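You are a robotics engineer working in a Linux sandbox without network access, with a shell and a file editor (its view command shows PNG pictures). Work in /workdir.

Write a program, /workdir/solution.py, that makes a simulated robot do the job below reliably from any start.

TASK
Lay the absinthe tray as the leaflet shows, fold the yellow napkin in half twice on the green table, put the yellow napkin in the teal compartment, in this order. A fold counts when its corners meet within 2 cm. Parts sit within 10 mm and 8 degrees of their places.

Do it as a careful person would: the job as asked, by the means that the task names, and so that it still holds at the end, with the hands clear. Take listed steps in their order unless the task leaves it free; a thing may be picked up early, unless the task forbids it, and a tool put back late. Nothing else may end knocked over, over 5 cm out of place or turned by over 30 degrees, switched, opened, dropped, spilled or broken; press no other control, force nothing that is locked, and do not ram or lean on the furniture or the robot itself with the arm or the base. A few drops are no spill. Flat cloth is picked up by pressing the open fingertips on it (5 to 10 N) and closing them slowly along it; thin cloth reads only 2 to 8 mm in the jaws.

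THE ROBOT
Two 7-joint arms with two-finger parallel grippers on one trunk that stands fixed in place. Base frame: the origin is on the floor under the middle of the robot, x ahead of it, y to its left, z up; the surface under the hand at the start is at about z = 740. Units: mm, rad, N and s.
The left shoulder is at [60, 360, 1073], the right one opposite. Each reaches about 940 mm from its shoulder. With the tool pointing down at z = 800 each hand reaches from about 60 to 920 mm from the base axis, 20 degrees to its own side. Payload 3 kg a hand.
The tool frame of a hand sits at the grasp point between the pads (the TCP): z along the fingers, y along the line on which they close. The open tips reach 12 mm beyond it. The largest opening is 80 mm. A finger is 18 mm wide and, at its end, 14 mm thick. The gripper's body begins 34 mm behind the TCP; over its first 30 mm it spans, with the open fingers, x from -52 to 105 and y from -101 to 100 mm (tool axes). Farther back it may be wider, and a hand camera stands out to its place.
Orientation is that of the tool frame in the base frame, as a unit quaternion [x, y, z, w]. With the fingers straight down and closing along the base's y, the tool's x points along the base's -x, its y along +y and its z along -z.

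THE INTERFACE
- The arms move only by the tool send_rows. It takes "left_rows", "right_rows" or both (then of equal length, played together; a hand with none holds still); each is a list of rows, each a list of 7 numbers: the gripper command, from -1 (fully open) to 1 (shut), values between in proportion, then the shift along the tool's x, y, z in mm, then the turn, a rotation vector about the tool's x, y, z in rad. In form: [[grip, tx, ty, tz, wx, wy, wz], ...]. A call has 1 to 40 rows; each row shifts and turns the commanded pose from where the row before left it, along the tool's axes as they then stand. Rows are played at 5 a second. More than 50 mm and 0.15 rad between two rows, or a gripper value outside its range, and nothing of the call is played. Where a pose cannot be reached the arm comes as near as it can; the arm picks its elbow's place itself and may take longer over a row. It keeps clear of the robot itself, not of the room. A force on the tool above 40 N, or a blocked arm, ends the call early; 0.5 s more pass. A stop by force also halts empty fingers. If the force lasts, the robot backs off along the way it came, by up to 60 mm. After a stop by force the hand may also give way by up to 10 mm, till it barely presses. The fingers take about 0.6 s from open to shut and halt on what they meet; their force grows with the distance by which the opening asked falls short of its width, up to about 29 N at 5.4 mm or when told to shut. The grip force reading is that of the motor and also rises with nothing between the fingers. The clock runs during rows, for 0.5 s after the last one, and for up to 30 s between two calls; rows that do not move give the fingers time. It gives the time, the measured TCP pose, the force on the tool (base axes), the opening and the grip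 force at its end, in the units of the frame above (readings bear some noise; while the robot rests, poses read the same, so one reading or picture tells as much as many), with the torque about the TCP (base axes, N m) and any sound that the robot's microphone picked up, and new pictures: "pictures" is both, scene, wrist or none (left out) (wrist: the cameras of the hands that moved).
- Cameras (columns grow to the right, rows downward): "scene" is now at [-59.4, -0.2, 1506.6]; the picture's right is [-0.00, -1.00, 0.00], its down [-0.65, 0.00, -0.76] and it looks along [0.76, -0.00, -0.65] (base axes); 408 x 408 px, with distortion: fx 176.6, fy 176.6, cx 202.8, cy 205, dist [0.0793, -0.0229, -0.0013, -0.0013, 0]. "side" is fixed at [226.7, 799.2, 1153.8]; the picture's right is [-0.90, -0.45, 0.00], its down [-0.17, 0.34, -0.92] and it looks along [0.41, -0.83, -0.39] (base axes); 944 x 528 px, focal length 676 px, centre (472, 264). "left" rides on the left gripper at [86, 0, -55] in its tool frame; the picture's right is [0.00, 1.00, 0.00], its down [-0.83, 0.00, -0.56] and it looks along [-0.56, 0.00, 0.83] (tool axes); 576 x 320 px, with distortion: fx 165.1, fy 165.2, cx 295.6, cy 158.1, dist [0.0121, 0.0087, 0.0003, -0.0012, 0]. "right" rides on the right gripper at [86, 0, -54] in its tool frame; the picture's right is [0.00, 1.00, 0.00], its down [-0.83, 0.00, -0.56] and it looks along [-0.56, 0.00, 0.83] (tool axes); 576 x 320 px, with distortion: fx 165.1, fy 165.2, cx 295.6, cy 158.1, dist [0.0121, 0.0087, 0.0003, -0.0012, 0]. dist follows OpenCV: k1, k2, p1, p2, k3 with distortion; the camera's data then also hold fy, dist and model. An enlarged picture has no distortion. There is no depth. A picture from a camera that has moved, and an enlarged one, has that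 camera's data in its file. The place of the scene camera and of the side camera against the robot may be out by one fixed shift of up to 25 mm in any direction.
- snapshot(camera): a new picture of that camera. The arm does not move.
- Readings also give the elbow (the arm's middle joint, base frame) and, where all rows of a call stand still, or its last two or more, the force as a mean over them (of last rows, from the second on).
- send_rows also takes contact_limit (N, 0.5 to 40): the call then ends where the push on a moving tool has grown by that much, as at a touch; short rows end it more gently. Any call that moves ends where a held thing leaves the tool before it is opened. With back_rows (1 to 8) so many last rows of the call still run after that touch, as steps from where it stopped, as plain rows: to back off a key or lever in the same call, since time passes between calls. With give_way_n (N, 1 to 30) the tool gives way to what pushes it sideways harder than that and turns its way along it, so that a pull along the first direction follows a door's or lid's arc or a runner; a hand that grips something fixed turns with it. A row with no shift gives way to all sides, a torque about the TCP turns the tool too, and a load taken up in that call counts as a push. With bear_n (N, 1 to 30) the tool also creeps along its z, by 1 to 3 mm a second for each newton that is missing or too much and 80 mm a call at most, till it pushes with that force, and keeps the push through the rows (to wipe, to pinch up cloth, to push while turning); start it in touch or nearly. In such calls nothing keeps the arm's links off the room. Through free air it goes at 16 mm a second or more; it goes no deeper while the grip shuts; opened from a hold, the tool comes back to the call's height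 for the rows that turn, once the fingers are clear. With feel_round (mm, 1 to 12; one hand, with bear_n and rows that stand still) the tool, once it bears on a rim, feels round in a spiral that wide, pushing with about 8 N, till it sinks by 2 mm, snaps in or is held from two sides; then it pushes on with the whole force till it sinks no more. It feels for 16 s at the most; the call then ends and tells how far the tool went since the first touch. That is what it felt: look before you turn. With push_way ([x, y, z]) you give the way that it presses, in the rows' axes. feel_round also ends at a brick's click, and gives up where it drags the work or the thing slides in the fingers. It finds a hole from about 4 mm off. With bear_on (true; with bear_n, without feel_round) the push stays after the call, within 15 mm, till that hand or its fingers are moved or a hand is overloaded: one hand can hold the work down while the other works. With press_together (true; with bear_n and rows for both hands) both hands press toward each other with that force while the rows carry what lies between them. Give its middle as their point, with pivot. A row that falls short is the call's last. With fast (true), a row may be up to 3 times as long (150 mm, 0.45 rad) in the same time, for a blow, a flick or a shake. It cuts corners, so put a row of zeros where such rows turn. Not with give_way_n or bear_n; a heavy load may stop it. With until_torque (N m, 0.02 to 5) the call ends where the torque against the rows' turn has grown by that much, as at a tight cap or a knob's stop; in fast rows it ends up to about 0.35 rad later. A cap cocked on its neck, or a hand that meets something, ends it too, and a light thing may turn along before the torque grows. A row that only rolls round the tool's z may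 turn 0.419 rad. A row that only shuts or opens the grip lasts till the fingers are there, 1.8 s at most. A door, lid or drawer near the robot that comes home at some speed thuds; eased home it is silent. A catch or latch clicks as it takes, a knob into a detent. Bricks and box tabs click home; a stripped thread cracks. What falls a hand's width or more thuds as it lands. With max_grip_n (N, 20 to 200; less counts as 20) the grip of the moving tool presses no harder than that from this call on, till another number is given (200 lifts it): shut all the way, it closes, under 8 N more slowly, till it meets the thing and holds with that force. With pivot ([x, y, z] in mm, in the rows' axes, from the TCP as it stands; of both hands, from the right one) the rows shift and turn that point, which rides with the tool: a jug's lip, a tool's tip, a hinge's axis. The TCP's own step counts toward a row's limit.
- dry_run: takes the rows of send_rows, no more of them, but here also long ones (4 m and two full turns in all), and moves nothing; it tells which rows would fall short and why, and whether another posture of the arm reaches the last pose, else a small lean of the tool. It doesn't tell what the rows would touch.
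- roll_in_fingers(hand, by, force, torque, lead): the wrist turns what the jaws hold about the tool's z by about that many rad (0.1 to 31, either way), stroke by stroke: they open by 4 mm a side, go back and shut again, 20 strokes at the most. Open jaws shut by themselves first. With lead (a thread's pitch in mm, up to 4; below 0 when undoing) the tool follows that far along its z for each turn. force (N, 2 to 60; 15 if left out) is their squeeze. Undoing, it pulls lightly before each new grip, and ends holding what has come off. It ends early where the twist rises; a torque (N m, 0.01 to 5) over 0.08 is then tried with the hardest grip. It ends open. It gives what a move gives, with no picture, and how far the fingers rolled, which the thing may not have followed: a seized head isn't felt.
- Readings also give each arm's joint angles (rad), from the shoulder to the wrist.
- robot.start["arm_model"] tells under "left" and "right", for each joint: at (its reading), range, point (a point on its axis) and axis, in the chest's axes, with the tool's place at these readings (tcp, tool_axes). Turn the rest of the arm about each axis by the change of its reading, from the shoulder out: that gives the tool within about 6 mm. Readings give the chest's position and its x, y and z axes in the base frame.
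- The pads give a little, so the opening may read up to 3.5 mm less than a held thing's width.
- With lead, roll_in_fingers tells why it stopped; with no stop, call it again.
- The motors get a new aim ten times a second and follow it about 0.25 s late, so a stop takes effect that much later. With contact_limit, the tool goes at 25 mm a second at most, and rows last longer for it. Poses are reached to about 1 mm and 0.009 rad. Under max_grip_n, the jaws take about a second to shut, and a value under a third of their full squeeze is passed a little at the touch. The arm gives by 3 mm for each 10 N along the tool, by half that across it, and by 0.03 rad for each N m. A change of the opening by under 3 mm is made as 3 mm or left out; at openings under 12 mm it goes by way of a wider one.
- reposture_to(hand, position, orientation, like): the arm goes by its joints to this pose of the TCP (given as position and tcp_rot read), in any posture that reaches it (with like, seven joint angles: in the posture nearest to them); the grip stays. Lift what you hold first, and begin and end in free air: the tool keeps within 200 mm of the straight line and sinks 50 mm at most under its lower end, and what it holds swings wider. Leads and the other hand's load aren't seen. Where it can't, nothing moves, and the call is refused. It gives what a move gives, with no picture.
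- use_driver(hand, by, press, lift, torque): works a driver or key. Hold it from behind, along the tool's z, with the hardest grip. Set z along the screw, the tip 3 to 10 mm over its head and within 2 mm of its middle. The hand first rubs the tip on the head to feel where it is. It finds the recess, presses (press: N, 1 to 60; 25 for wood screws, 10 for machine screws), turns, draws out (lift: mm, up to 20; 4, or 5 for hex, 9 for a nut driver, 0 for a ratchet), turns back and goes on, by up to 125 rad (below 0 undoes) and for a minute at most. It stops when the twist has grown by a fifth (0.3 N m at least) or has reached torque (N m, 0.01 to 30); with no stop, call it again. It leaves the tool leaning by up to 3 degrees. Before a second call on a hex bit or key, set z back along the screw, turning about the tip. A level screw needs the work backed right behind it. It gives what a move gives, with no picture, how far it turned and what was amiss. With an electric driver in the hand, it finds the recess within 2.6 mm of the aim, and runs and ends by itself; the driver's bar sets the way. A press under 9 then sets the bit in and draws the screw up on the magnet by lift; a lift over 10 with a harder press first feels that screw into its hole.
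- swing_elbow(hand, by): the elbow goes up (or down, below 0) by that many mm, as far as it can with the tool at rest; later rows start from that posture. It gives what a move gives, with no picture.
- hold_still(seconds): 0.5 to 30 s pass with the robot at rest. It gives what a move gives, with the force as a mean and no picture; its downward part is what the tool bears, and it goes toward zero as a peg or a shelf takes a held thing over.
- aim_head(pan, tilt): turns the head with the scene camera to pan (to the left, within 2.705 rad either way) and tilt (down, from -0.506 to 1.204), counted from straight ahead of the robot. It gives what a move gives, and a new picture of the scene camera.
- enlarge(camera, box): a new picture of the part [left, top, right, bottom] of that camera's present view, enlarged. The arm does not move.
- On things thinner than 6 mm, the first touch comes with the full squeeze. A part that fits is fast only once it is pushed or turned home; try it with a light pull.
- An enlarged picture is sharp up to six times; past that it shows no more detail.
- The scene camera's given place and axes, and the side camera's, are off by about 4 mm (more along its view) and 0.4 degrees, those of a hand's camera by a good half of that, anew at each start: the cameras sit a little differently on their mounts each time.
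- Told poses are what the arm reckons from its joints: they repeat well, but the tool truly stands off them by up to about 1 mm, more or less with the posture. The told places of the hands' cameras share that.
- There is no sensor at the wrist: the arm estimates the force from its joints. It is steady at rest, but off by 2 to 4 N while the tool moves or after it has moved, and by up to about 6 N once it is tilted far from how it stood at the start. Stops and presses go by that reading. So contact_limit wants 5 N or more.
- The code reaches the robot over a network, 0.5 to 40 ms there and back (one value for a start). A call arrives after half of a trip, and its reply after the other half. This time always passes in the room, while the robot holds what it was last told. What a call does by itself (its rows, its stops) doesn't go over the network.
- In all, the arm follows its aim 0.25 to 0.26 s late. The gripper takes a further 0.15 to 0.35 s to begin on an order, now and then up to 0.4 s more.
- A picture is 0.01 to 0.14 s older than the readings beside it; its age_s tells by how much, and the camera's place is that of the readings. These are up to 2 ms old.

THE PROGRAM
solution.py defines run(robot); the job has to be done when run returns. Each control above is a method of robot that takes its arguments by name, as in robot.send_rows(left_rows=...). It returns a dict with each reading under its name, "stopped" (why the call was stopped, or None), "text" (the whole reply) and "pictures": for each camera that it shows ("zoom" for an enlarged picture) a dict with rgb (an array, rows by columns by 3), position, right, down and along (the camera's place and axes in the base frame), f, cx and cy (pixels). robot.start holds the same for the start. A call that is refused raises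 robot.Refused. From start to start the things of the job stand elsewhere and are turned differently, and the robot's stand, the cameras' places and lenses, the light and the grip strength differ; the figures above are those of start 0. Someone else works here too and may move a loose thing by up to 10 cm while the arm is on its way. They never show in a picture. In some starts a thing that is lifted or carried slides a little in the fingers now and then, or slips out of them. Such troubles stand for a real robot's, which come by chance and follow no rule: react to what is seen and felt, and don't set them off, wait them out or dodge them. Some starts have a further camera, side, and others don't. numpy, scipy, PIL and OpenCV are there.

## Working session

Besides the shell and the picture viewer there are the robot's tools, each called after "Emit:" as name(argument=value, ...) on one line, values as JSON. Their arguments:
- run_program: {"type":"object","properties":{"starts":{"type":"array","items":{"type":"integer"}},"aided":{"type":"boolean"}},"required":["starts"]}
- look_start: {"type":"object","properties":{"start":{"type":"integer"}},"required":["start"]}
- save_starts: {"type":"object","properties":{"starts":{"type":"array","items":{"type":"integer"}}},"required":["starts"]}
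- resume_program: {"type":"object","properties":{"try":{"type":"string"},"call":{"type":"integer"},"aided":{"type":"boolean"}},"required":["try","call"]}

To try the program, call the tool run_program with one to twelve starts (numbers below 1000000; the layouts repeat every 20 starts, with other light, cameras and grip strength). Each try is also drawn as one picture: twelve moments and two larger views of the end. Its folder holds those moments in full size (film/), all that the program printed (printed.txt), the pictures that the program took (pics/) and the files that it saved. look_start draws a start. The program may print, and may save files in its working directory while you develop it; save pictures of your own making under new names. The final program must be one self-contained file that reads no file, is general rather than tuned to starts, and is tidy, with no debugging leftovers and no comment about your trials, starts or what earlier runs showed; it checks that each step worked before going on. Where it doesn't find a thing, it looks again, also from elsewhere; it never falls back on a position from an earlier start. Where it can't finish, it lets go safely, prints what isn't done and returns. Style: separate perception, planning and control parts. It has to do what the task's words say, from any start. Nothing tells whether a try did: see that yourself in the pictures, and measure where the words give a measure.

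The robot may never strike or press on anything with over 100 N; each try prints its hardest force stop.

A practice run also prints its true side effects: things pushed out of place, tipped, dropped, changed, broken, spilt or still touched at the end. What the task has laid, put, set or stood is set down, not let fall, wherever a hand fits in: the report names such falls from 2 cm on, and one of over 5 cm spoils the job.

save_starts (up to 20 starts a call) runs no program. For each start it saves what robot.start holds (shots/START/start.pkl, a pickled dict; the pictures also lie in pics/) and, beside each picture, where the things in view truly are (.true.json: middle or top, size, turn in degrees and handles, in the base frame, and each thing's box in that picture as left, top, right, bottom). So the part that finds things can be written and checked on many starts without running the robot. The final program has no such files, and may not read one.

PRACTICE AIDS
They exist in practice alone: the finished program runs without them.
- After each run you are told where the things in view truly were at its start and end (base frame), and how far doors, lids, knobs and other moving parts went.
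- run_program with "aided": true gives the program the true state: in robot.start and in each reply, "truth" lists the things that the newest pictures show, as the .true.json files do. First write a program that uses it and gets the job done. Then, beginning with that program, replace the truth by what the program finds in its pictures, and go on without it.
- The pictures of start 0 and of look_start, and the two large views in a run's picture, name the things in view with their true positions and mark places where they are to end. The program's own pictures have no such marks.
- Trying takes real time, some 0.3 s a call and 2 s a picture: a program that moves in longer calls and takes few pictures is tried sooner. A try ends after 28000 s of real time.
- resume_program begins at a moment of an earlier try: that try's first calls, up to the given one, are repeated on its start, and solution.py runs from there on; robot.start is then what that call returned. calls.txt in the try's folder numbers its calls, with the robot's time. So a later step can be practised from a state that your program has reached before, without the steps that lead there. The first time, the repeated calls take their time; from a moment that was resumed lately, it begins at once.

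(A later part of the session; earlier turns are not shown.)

```bash
cd /workdir && wc -l src/* && cat src/0_head* src/1_geometry* src/2_perception*
```

```text
   61 src/0_head.py
   98 src/1_geometry.py
  466 src/2_perception.py
  370 src/3_planning.py
  175 src/3b_cloth_planning.py
  110 src/4_control.py
  230 src/5_task.py
  214 src/6_cloth.py
 1724 total
"""Lay the absinthe tray, fold the napkin twice and put it in the teal compartment.

Units are mm and rad. A pose is [x, y, z, yaw, pitch, roll] of a tool in the base frame, with
all angles zero for fingers down and the camera toward the robot. A frame is [x, y, z, yaw] of
an upright thing, taken at the middle of its foot.
"""
import itertools
import math
from collections import namedtuple

import cv2
import numpy as np
from scipy import ndimage, optimize
from scipy.spatial.transform import Rotation

# ======================================================================== the things

HANDS = ('left', 'right')
SIDE = {'left': 1, 'right': -1}
OTHER = {'left': 'right', 'right': 'left'}
UP = np.array([0.0, 0.0, 1.0])
DEG = math.pi / 180

TABLE = 740.0
NAPKIN_SIDE = 300.0
FOLDED = ('open', 'folded once', 'folded twice')
PARTS = ('carafe', 'saucer', 'glass', 'spoon', 'cube')  # in the leaflet's order
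HEIGHT = {'carafe': 108, 'saucer': 18, 'glass': 127, 'spoon': 4, 'cube': 16, 'rest': 18}
SYMMETRY = {'carafe': 24, 'saucer': 24, 'glass': 24, 'spoon': 1, 'cube': 4}

# In the tray's frame y points to the end with the rings; in the spoon's, x points to its tip.
SMALL_RING = (61.4, 103.8, 6.0)
LARGE_RING = (-39.5, 103.8, 6.0)
COMPARTMENT = (0.0, -66.0, 6.0)
BLADE_MIDDLE = 25.3
PLACES = {'carafe': SMALL_RING, 'saucer': LARGE_RING, 'glass': (*LARGE_RING[:2], 11),
          'spoon': (LARGE_RING[0] - BLADE_MIDDLE, LARGE_RING[1], 138), 'cube': (*LARGE_RING[:2], 140)}
SUPPORT = {'carafe': 'tray', 'saucer': 'tray', 'glass': 'saucer', 'spoon': 'glass', 'cube': 'spoon'}

# Upright prisms that enclose each thing: x, y, half length, half width, rounding, top.
SOLIDS = {
    'table': [(350, 0, 350, 2000, 0, 0)],
    'carafe': [(0, 0, 0, 0, 27, 80), (0, 0, 0, 0, 17, 108)],
    'saucer': [(0, 0, 0, 0, 55, 18)],
    'glass': [(0, 0, 0, 0, 37, 127)],
    'spoon': [(-42, 0, 33, 5, 1, 4), (33, 0, 27, 4, 16, 4)],
    'cube': [(0, 0, 8, 8, 0, 16)],
    'rest': [(0, 0, 120, 25, 0, 18)],
    'tray': [(0, 0, 107, 172, 0, 6), (104.5, 0, 3, 172, 0, 22), (-104.5, 0, 3, 172, 0, 22),
             (0, 169.5, 107, 3, 0, 22), (0, -169.5, 107, 3, 0, 22), (0, 38, 107, 4, 0, 22)],
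    'leaflet': [(100 + s / 2, 0, 100 - s / 2, 212, 0, 1.75 * (s + 25)) for s in range(0, 150, 25)],
}


class Trouble(Exception):
    """A step went wrong in a way that another look and another try may mend."""


class Unfinished(Exception):
    """A step could not be done."""


# ======================================================================== geometry

def unit(vector):
    return np.asarray(vector, float) / np.linalg.norm(vector)


def heading(angle):
    return np.array([math.cos(angle), math.sin(angle), 0.0])


def bearing(vector):
    return math.atan2(vector[1], vector[0])


def wrap(angle, period=2 * math.pi):
    return (angle + period / 2) % period - period / 2


def distance(a, b):
    """Distance as seen from above."""
    return math.hypot(a[0] - b[0], a[1] - b[1])


def pose_at(point, yaw=0.0, pitch=0.0, roll=0.0):
    return np.array([*point[:3], yaw, pitch, roll], float)


def shifted(pose, by):
    moved = np.array(pose, float)
    moved[..., :3] += by
    return moved


def placed(frame, local):
    """Points, frames or poses given in a thing's frame, in the base frame."""
    local = np.asarray(local, float)
    cos, sin = math.cos(frame[3]), math.sin(frame[3])
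    world = local.copy()
    world[..., 0] = cos * local[..., 0] - sin * local[..., 1]
    world[..., 1] = sin * local[..., 0] + cos * local[..., 1]
    world[..., :4] += np.asarray(frame)[:min(4, local.shape[-1])]
    return world


def seen_from(frame, world):
    """The inverse of placed."""
    local = np.array(world, float)
    local[..., :3] -= frame[:3]
    return placed((0, 0, 0, -frame[3]), local)


def tool_axes(poses):
    """Rotation matrices of poses. Pitch leans the hand to its camera, roll to its +y side."""
    angles = np.asarray(poses)[..., 3:6]
    turns = Rotation.from_euler('ZYX', angles.reshape(-1, 3) * [1, -1, 1] + [0, math.pi, 0])
    return turns.as_matrix().reshape(angles.shape[:-1] + (3, 3))


def shoulder(hand):
    return np.array([60.0, 360.0 * SIDE[hand], 1073.0])


def wrist_twist(hand, poses):
    """How far the last joint stands from the middle of its range."""
    arm = poses[..., :3] - shoulder(hand)
    return poses[..., 3] - np.arctan2(arm[..., 1], arm[..., 0]) + SIDE[hand] * math.pi / 4


def wound(hand, poses):
    """The same poses, with whole turns added so that the yaw lies in the wrist's range."""
    poses = np.array(poses, float)
    twist = wrist_twist(hand, poses)
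    poses[..., 3] += wrap(twist) - twist
    return poses


def divided(poses, counts):
    """The points of a broken line after its first, with each leg cut into so many steps."""
    return np.concatenate([np.linspace(a, b, n + 1)[1:]
                           for a, b, n in zip(poses, poses[1:], counts)])


def step_counts(poses, step, turn):
    legs = np.diff(poses, axis=0)
    need = np.maximum(np.linalg.norm(legs[:, :3], axis=1) / step,
                      np.abs(legs[:, 3:6]).sum(axis=1) / turn)
    return np.maximum(1, np.ceil(need)).astype(int)


def ring(radius, z, count):
    angles = np.linspace(0, 2 * math.pi, count, endpoint=False)
    return np.stack([radius * np.cos(angles), radius * np.sin(angles), np.full(count, z)], axis=1)


def lattice(*ranges):
    return np.array(list(itertools.product(*ranges)), float)


# ======================================================================== perception

Layer = namedtuple('Layer', 'z lines colour weight', defaults=(None, 1))
Match = namedtuple('Match', 'fit frame')

# Tints are log(red / green), log(blue / green) and log(green), counted from those of the table.
COLOURS = {
    'green': ((0, 0, -0.1), (0.2, 0.2, 1.2)),
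    'yellow': ((0.45, -0.88, 0.35), (0.3, 0.55, 1.3)),
    'white': ((0.28, 0.17, 0.9), (0.2, 0.2, 0.7)),
    'paper': ((0.28, 0.13, 0.6), (0.2, 0.2, 0.7)),
    'wood': ((0.56, -0.19, 0.2), (0.22, 0.22, 0.9)),
    'teal': ((-0.42, 0.33, 0), (0.3, 0.25, 1)),
    'steel': ((0.25, 0.15, 0.4), (0.3, 0.22, 2.5)),
}


def circle(radius, x=0, y=0):
    return (ring(radius, 0, 36)[[*range(36), 0], :2] + [x, y]).tolist()


def mirrored(half):
    """A closed outline from its half at positive y, given with x falling."""
    return [*half, *[(x, -y) for x, y in reversed(half)], half[0]]


def box(length, width, x=0, y=0):
    return np.add(mirrored([(length, width), (-length, width)]), [x, y]).tolist()


SPOON_OUTLINE = mirrored([(75.5, 0), (60, 10.8), (18, 19.6), (13, 19.6), (7, 17.6), (-10.5, 6),
                          (-11, 4.1), (-71, 5.9), (-75.5, 2.5)])
RINGS = [circle(58.2, *LARGE_RING[:2]), circle(30.5, *SMALL_RING[:2])]

# What a camera above sees of each thing: level lines, counterclockwise round their colour.
MODELS = {
    'table': [Layer(0, [[(-8.7, 400), (-8.7, -400)]], 'green')],
    'leaflet': [Layer(1, [[(0, 210), (0, -210)]], 'paper'),
                Layer(9, [[(10, 210), (0, 210)], [(0, -210), (10, -210)]], 'paper', 0.5)],
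    'tray': [Layer(6, [box(99, 98, *COMPARTMENT[:2])], 'teal', 0.5), Layer(6, RINGS, None, 2),
             Layer(21, [box(106, 171)])],
    'rest': [Layer(6, [box(120, 25)], 'wood')],
    'saucer': [Layer(15, [circle(50)], 'white'), Layer(18.5, [circle(53.8)])],
    'carafe': [Layer(107.5, [circle(11.6)], 'wood'), Layer(50, [circle(27)], None, 0.5),
               Layer(1, [circle(26.5)], None, 0.5)],
    'spoon': [Layer(2, [SPOON_OUTLINE], 'steel')],
    'cube': [Layer(16, [box(8, 8)], 'white'), Layer(16, [box(8, 8)]), Layer(0, [box(8, 8)])],
    'glass': [Layer(127.3, [circle(36.4)], None, 2), Layer(102, [circle(33.4)]),
              Layer(47, [circle(19.8)]), Layer(3, [circle(32.3)])],
}
HULLS = {'leaflet': [(x, y, 1.75 * x) for x in (0, 150) for y in (-212, 212)],
         'saucer': ring(52, 15, 24)}
CELL = {'table': 3, 'leaflet': 5, 'tray': 6, 'rest': 5, 'saucer': 3, 'spoon': 3}  # else 2 mm
GOOD_FIT = {'table': 0.4, 'leaflet': 0.5, 'tray': 0.55, 'rest': 0.45, 'saucer': 0.5, 'carafe': 0.3,
            'spoon': 0.34, 'cube': 0.36, 'glass': 0.22}
PAD_CORNER = (8.1, 50.0, -4.9)  # of an open finger, where it is nearest to the camera
FINGER_OUTLINES = [[(-1, 13), (15, 13), (15, -8), (-1, -8)], [(7, -5), (17, -5), (34, -36), (14, -36)]]
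PAD_EDGES = [(-13, -7.4), (0, 0), (0, -1.5), (10, -7.3)]  # as seen from 100 mm


def likeness(colour, tints):
    middle, spread = np.float32(COLOURS[colour])
    apart = (tints - middle) / spread
    return np.clip(2 - 1.5 * np.sqrt(np.einsum('ijk,ijk->ij', apart, apart)), 0, 1)


class Patch:
    """A level grid of square cells; its rows run along x and its columns along y."""

    def __init__(self, centre, reach, cell):
        self.half = np.ceil(np.broadcast_to(reach, 2) / cell).astype(int)
        self.origin, self.cell = np.asarray(centre)[:3] - [*self.half * cell, 0], cell
        self.size = tuple((2 * self.half[::-1] + 1).tolist())

    def points(self, rows, columns):
        return self.origin + self.cell * np.stack([rows, columns, 0 * rows], axis=-1)


class View:
    """A picture without distortion, and the camera that took it."""

    def __init__(self, picture, place, axes):
        self.place, self.axes = np.asarray(place, float), axes
        f, cx, cy = picture['f'], picture['cx'] - 0.5, picture['cy'] - 0.5
        self.lens = np.array([[f, 0, cx], [0, f, cy], [0, 0, 1]])
        red, green, blue = np.log(picture['rgb'].astype('f4') + 6).transpose(2, 0, 1)
        self.tints = cv2.GaussianBlur(np.dstack([red - green, blue - green, green]), (0, 0), 0.7)
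        self.clear = np.ones(green.shape, 'f4')

    def pixels(self, points):
        seen = (points - self.place) @ self.axes.T @ self.lens.T
        return seen[..., :2] / np.maximum(seen[..., 2:], 1)

    def rays(self, pixels):
        pixels = np.concatenate([pixels, np.ones_like(pixels[..., :1])], axis=-1)
        return pixels @ np.linalg.inv(self.lens).T @ self.axes

    def box(self, point, span):
        """The part of the picture, in its own proportions, that shows a span round a point."""
        size = np.array(self.clear.shape[::-1])
        depth = (point - self.place) @ self.axes[2]
        half = size / 2 * np.clip(span * self.lens[0, 0] / depth / size[1], 1 / 6, 1)
        middle = np.clip(self.pixels(point), half, size - half)
        return [*middle - half, *middle + half]

    def hide(self, points):
        """Leaves out what lies behind the hull of the points."""
        hull = cv2.convexHull(np.clip(self.pixels(points), -1e4, 1e4).astype('i4'))
        cv2.fillConvexPoly(self.clear, hull, 0)

    def cross_out(self, name, frame):
        """Leaves out a thing that has been found, lest its edges pass for another's."""
        if name in HULLS:
            self.hide(placed(frame, HULLS[name]))
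        for layer in MODELS[name]:
            for line in layer.lines:
                pixels = self.pixels(placed(frame, [(x, y, layer.z) for x, y in line]))
                cv2.polylines(self.clear, [np.clip(pixels, -1e4, 1e4).astype('i4')], False, 0, 5)

    def table_tint(self):
        red, blue, _ = self.tints.transpose(2, 0, 1)
        return self.tints[(red < -0.08) & (red > -0.45) & (blue < -0.15) & (blue > -0.6)]

    def plan(self, image, patch):
        """An image of this view laid onto a patch, and where the view covers it."""
        cells = np.column_stack([(0, patch.cell, 0), (patch.cell, 0, 0), patch.origin - self.place])
        mapping = self.lens @ self.axes @ cells
        flags = cv2.INTER_LINEAR | cv2.WARP_INVERSE_MAP
        return (cv2.warpPerspective(image, mapping, patch.size, None, flags, cv2.BORDER_REPLICATE),
                cv2.warpPerspective(self.clear, mapping, patch.size, None, flags))

    def evidence(self, patch, colour):
        """Per cell: the doubled direction of any edge there, however faint, and the colour."""
        distance = abs(self.place[2] - patch.origin[2])
        fine = int(np.clip(round(patch.cell * self.lens[0, 0] / distance / 1.3), 1, 4))
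        middle = patch.points(*patch.half)
        finer = Patch(middle, (patch.half * fine + fine // 2 - 0.01) * patch.cell / fine,
                      patch.cell / fine)
        tints, clear = self.plan(self.tints, finer)
        dx, dy = (cv2.Sobel(tints, -1, *order, scale=1 / 8) for order in ((0, 1), (1, 0)))
        xx, yy, xy = (np.einsum('ijk,ijk->ij', a, b) for a, b in ((dx, dx), (dy, dy), (dx, dy)))
        layers = np.dstack([xx - yy, 2 * xy, xx + yy, clear])
        layers = cv2.GaussianBlur(cv2.resize(layers, patch.size, interpolation=cv2.INTER_AREA),
                                  (0, 0), 0.7)
        clear = (layers[..., 3:] > 0.95).astype('f4')
        if not clear.any():
            return 0, clear
        edges = layers[..., :2] / (layers[..., 2:3] + 4 * np.median(layers[..., 2:3][clear > 0]))
        shade = (cv2.resize(likeness(colour, tints), patch.size, interpolation=cv2.INTER_AREA)
                 if colour else 0 * clear)
        return np.dstack([edges, shade]) * clear, clear


def extent(layer):
    return np.linalg.norm(np.concatenate(layer.lines), axis=1).max()


def templates(layer, yaws, cell, half):
    """For each yaw, the evidence that a layer should leave, as weights per cell."""
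    pieces = []
    for line in layer.lines:
        corners = np.array(line) @ [1, 1j] / cell
        counts = np.ceil(2 * np.abs(np.diff(corners))).astype(int)
        pieces.append(np.append(corners[0], divided(corners, counts)))
    middles = np.concatenate([(piece[1:] + piece[:-1]) / 2 for piece in pieces])
    steps = np.concatenate([np.diff(piece) for piece in pieces])
    shares = layer.weight * np.abs(steps) / np.abs(steps).sum()
    for turn in np.exp(1j * yaws):
        points, outward = middles * turn + half * (1 + 1j), -1j * turn * steps / np.abs(steps)
        marks = [(0, points, (outward ** 2).real), (1, points, (outward ** 2).imag)]
        if layer.colour:
            marks += [(2, points - side * outward * max(1, 2 / cell), side) for side in (1, -1)]
        weights = np.zeros((2 * half + 1, 2 * half + 1, 3), 'f4')
        for kind, at, value in marks:
            np.add.at(weights, (np.rint(at.real).astype(int), np.rint(at.imag).astype(int), kind),
                      value * shares)
        yield weights


def search(model, views, frame, reach, turns, cell):
    """Where near a frame, and in which of the turns from it, a model fits the views best."""
    yaws, reach = frame[3] + np.asarray(turns, float), np.ceil(np.broadcast_to(reach, 2) / cell)
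    fits = np.zeros((len(yaws), *(2 * reach + 1).astype(int)), 'f4')
    for layer in model:
        half = int((extent(layer) + 2) / cell) + 3
        patch = Patch(frame[:3] + UP * layer.z, (reach + half - 0.01) * cell, cell)
        found, cover = map(sum, zip(*(view.evidence(patch, layer.colour) for view in views)))
        found = np.zeros(3, 'f4') + found / np.maximum(cover, 1)
        for fit, weights in zip(fits, templates(layer, yaws, cell, half)):
            fit += cv2.matchTemplate(found, weights, cv2.TM_CCORR)
    fits /= sum(layer.weight * (2 if layer.colour else 1) for layer in model)
    peak = np.array(np.unravel_index(fits.argmax(), fits.shape))
    low = np.maximum(peak - 3, 0)
    near = fits[tuple(slice(a, b + 4) for a, b in zip(low, peak))]
    turn, *cells = low + ndimage.center_of_mass(np.maximum(near - fits.max() * 0.9, 1e-9))
    return Match(float(fits.max()), np.array([*frame[:2] + (cells - reach) * cell, frame[2],
                                              np.interp(turn, range(len(yaws)), yaws)]))


def locate(name, views, frame, reach, swing):
    """The best match for a thing within a reach and a turn of a frame, coarse and then fine."""
    model, cell = MODELS[name], CELL.get(name, 2)
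    swing = min(swing, math.pi / SYMMETRY.get(name, 1)) * (SYMMETRY.get(name) != 24)
    for cell in (cell, cell / 4):
        step = 1.2 * cell / max(map(extent, model))
        count = math.ceil(swing / step)
        match = search(model, views, frame, reach, step * np.arange(-count, count + 1), cell)
        frame, reach, swing = match.frame, np.minimum(reach, 2 * cell), min(swing, step)
    return match


def napkin_outline(views, centre, reach, cell=0.5):
    """The points round the largest yellow area near a centre and at its height."""
    patch = Patch(centre, reach, cell)
    plans = [view.plan(likeness('yellow', view.tints), patch) for view in views]
    vote = sum((yellow - 0.5) * clear for yellow, clear in plans)
    mask = (cv2.GaussianBlur(vote, (0, 0), 1.3) > 0.01).astype('u1')
    contours = cv2.findContours(mask, cv2.RETR_EXTERNAL, cv2.CHAIN_APPROX_NONE)[0]
    if not any(cv2.contourArea(contour) * cell ** 2 > 1500 for contour in contours):
        return None
    columns, rows = max(contours, key=cv2.contourArea)[:, 0].T
    return patch.points(rows, columns)


def area(outline):
    return cv2.contourArea(outline[:, :2].astype('f4'))


def farthest(outline, way):
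    """The tip of an outline in a direction."""
    along = outline @ heading(way)
    middle = outline[along > along.max() - 2].mean(axis=0)
    return middle + heading(way) * (along.max() - middle @ heading(way))


def corners_of(outline, way=0.0):
    """Near left, near right, far right and far left, looking along a way."""
    return np.array([farthest(outline, way + turn * DEG) for turn in (135, -135, -45, 45)])


def tips(outline):
    """The points at which an outline turns sharply round its area."""
    points = outline[:, 0] + 1j * outline[:, 1]
    turn = np.angle((np.roll(points, -9) - points) * (points - np.roll(points, 9)).conj())
    return outline[(turn > 0.52) & (turn == ndimage.maximum_filter1d(turn, 9, mode='wrap'))]


class Camera:
    """The head's camera."""

    def __init__(self, robot, name):
        self.robot, self.name = robot, name
        self.whole, self.tint = robot.start['pictures'][name], np.zeros(3, 'f4')

    def shoot(self, box):
        return self.robot.enlarge(camera=self.name, box=list(map(float, box)))['pictures']['zoom']

    def view(self, picture):
        view = View(picture, picture['position'],
                    np.array([picture['right'], picture['down'], picture['along']]))
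        view.tints -= self.tint
        return view

    def look(self, point, span):
        return self.view(self.shoot(self.view(self.whole).box(point, span)))

    def balance(self, views):
        """Counts all tints from that of the table in these views."""
        self.tint = np.median(np.concatenate([view.table_tint() for view in views]), axis=0)


class HandCamera(Camera):
    """A hand's camera. Its mount is a little off, so it is measured against the fingers."""

    def __init__(self, robot, arms, hand):
        super().__init__(robot, hand)
        told, pose = super().view(self.whole), arms.pose(hand)
        self.arms, self.axes = arms, told.axes @ tool_axes(pose)
        self.place = (told.place - pose[:3]) @ tool_axes(pose)

    def calibrate(self, pictures):
        """Takes pictures in which the open fingers stand before changing ground."""
        views = [View(picture, 100 * UP, np.array([[0, 1, 0], [1, 0, 0], -UP]))
                 for picture in pictures]
        self.balance(views)
        ends = []
        for side in (1, -1):
            model = [Layer(0, [np.multiply(PAD_EDGES, (1, side))])]
            corner = search(model, views, np.array([44, 60 * side, 0, 0]), 9, [0], 0.4).frame
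            ends.append(np.array([corner[1], corner[0], 100]))
        middle = (ends[0] + ends[1]) * PAD_CORNER[1] / (ends[0][0] - ends[1][0])
        self.place = np.multiply(PAD_CORNER, (1, 0, 1)) - middle @ self.axes

    def stance(self):
        return self.arms.pose(self.name), self.arms.opening(self.name)

    def view(self, picture, stance=None):
        """The view in a pose and with an opening, less the hand itself and the horizon."""
        pose, opening = stance or self.stance()
        axes = tool_axes(pose)
        view = View(picture, pose[:3] + axes @ self.place, self.axes @ axes.T)
        view.tints -= self.tint
        for side, outline in itertools.product((1, -1), FINGER_OUTLINES):
            corners = [(x, (opening / 2 + y) * side, z) for x in (-12, 12) for y, z in outline]
            view.hide(pose[:3] + corners @ axes.T)
        view.hide(pose[:3] + lattice((-900, 16), (-900, 900), (-35,)) @ axes.T)
        grid = np.dstack(np.meshgrid(*map(np.arange, view.clear.shape[::-1]))).astype('f4')
        view.clear *= view.rays(grid)[..., 2] < -0.1
        return view


class Eyes:
    """Keeps the scene, a dict of frames by name, and measures the napkin."""

    def __init__(self, robot, arms):
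        self.cameras = {hand: HandCamera(robot, arms, hand) for hand in HANDS}
        self.head = Camera(robot, 'scene')
        self.scene, self.napkin, self.shots = {}, None, {hand: [] for hand in HANDS}

    def glance(self, near):
        """Takes each hand's picture of the table under it, and one of what lies nearer."""
        for hand, camera in self.cameras.items():
            column = camera.whole['cx']
            for top in (2, 102) if near else (102,):
                picture = camera.shoot((column - 180, top, column + 180, top + 200))
                self.shots[hand].append((picture, camera.stance()))

    def take_stock(self, laid):
        """Finds all but the laid parts in the glances taken; returns the names that it missed."""
        views, missed = [], []
        for hand, camera in self.cameras.items():
            shots, self.shots[hand] = self.shots[hand], []
            if not self.scene:
                camera.calibrate([picture for picture, _ in shots[1:]])
            views += [camera.view(*shot) for shot in shots]
        outline = napkin_outline(views, np.array([600, 0, TABLE + 1]), (450, 650), 2)
        if outline is None:
            missed.append('napkin')
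        else:
            self.napkin = corners_of(outline)
        for name in MODELS:
            if name not in laid and not self.recognise(name, views):
                missed.append(name)
                continue
            for view in views:
                view.cross_out(name, self.scene[name])
        return missed

    def recognise(self, name, views):
        """Looks for a thing where it was last, and then everywhere."""
        known = self.scene.get(name)
        if known is not None and self.confirm(name, views, known, 12):
            if np.all(np.abs(self.scene[name] - known) < (5, 5, 1, 2 * DEG)):
                self.scene[name] = known  # it may have been measured from nearer by
            return True
        front = self.scene.get('table', [370])[0]
        if name == 'table':
            searches = [((front, 0, TABLE), (220, 0), 0)]
        else:
            searches = [((front + 350, 0, TABLE), (350, 700), 0.25 if name == 'leaflet' else 4)]
        if name == 'spoon' and 'rest' in self.scene:
            searches.append((self.scene['rest'][:3] + UP * HEIGHT['rest'], 60, 4))
        match = max((locate(name, views, np.append(middle, 0), reach, swing)
                     for middle, reach, swing in searches), key=lambda match: match.fit)
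        if name in PARTS and match.frame[2] == TABLE:
            match = locate(name, views, shifted(match.frame, UP * self.footing(match.frame)), 8, 0.1)
        return self.accept(name, match, lenient=True)

    def footing(self, frame):
        """How far the tray's floor raises a part that lies in that place."""
        _, _, length, width, _, floor = SOLIDS['tray'][0]
        x, y, _ = seen_from(self.scene.get('tray', np.zeros(4)), frame[:3])
        return floor * (abs(x) < length and abs(y) < width)

    def look(self, hand, point, span):
        return self.cameras[hand].look(point, span)

    def look_at(self, hand, name, span):
        return self.look(hand, self.scene[name][:3] + UP * HEIGHT[name], span)

    def accept(self, name, match, lenient):
        good = match.fit > GOOD_FIT[name] * (0.7 if lenient else 1)
        if good:
            self.scene[name] = match.frame
        return good

    def confirm(self, name, views, frame, reach, swing=0.2, lenient=False):
        """Notes where a thing is, if it is seen within reach of a frame."""
        match = locate(name, views, frame, reach, swing * (name != 'table'))
        return self.accept(name, match, lenient)

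    def has_moved(self, hand, name):
        """Whether a thing fits a hand's view clearly better elsewhere than where it was."""
        views, frame = [self.look(hand, self.scene[name][:3], 1000)], self.scene[name]
        here, best = locate(name, views, frame, 6, 0.04), locate(name, views, frame, 110, 0.3)
        return best.fit > max(here.fit + 0.12, 0.6 * GOOD_FIT[name])

    def outline(self, hand, point, span):
        outline = napkin_outline([self.look(hand, point, span)], point, 0.65 * span)
        if outline is None:
            raise Trouble('the napkin is not in sight')
        return outline

    def corner(self, hand, point, way):
        """The napkin's corner that points a given way, from near by."""
        return farthest(self.outline(hand, point, 160), way)

    def measure_edge(self, hand, y):
        """Notes where the table's front edge is."""
        table = self.scene['table']
        view = self.look(hand, np.array([table[0], y, TABLE]), 200)
        self.scene['table'] = locate('table', [view], table, (14, 0), 0).frame

    def lying(self, hand, folds):
        """The outline of the napkin, if it covers what so many folds leave of it."""
        outline = self.outline(hand, self.napkin.mean(axis=0), 440 - 50 * folds)
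        share = area(outline) * 2 ** folds / NAPKIN_SIDE ** 2
        if abs(share - 1) > 0.1 + 0.05 * folds:
            raise Trouble(f'the napkin is not seen lying {FOLDED[folds]}')
        self.napkin = corners_of(outline)
        return outline

    def napkin_sides(self):
        """The corners of the open napkin, each seen by the hand that stands over its side."""
        corners = self.napkin.copy()
        for hand, side in zip(HANDS, ([0, 3], [1, 2])):
            corners[side] = corners_of(self.outline(hand, corners[side].mean(axis=0), 280))[side]
        if np.abs(corners - self.napkin).max() > 12:
            raise Trouble('the napkin has moved')
        return corners

    def strip_end(self, expected):
        """The frame at the far left corner of the once folded napkin, x along that."""
        left, right = (self.corner(hand, placed(expected, (0, y, 2)), expected[3] + turn * DEG)
                       for hand, y, turn in zip(HANDS, (0, -NAPKIN_SIDE / 2), (45, -45)))
        return np.array([*left[:2], TABLE, bearing(left - right) - math.pi / 2])

    def loose_tips(self, point):
        """The napkin's visible tips at the corner nearest to the robot, as the head sees them."""
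        view = self.head.look(point, 150)
        if not self.head.tint.any():
            self.head.balance([view])
            view.tints -= self.head.tint
        outline = napkin_outline([view], point, 110)
        if outline is None:
            return np.array([point])
        nearest = farthest(outline, math.pi)
        return np.array([nearest, *(tip for tip in tips(outline) if distance(tip, nearest) < 40)])

    def folded_napkin(self, hand, way):
        """The loose corners, which point about that way, and the closed one, from its sides."""
        outline = self.lying(hand, 2)
        loose = farthest(outline, way)
        frame = np.append(loose, bearing(outline.mean(axis=0) - loose))
        local = seen_from(frame, outline)
        cuts = [local[np.abs(local[:, 0] - x) < 3, 1] for x in (130, 145, 160)]
        left, right = np.mean([(cut.max(), cut.min()) for cut in cuts], axis=0)
        self.napkin = corners_of(outline, way + 45 * DEG)
        return loose, placed(frame, (145 + (left - right) / 2, (left + right) / 2, 0))

    def napkin_in_tray(self, hand):
        frame = placed(self.scene['tray'], (*COMPARTMENT, 0))
        outline = seen_from(frame, self.outline(hand, frame[:3] + UP * 4, 330))
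        within = np.abs(outline[:, :2]).max(axis=1) < 104
        return within.mean() > 0.85 and 0.18 < area(outline) / NAPKIN_SIDE ** 2 < 0.3
```

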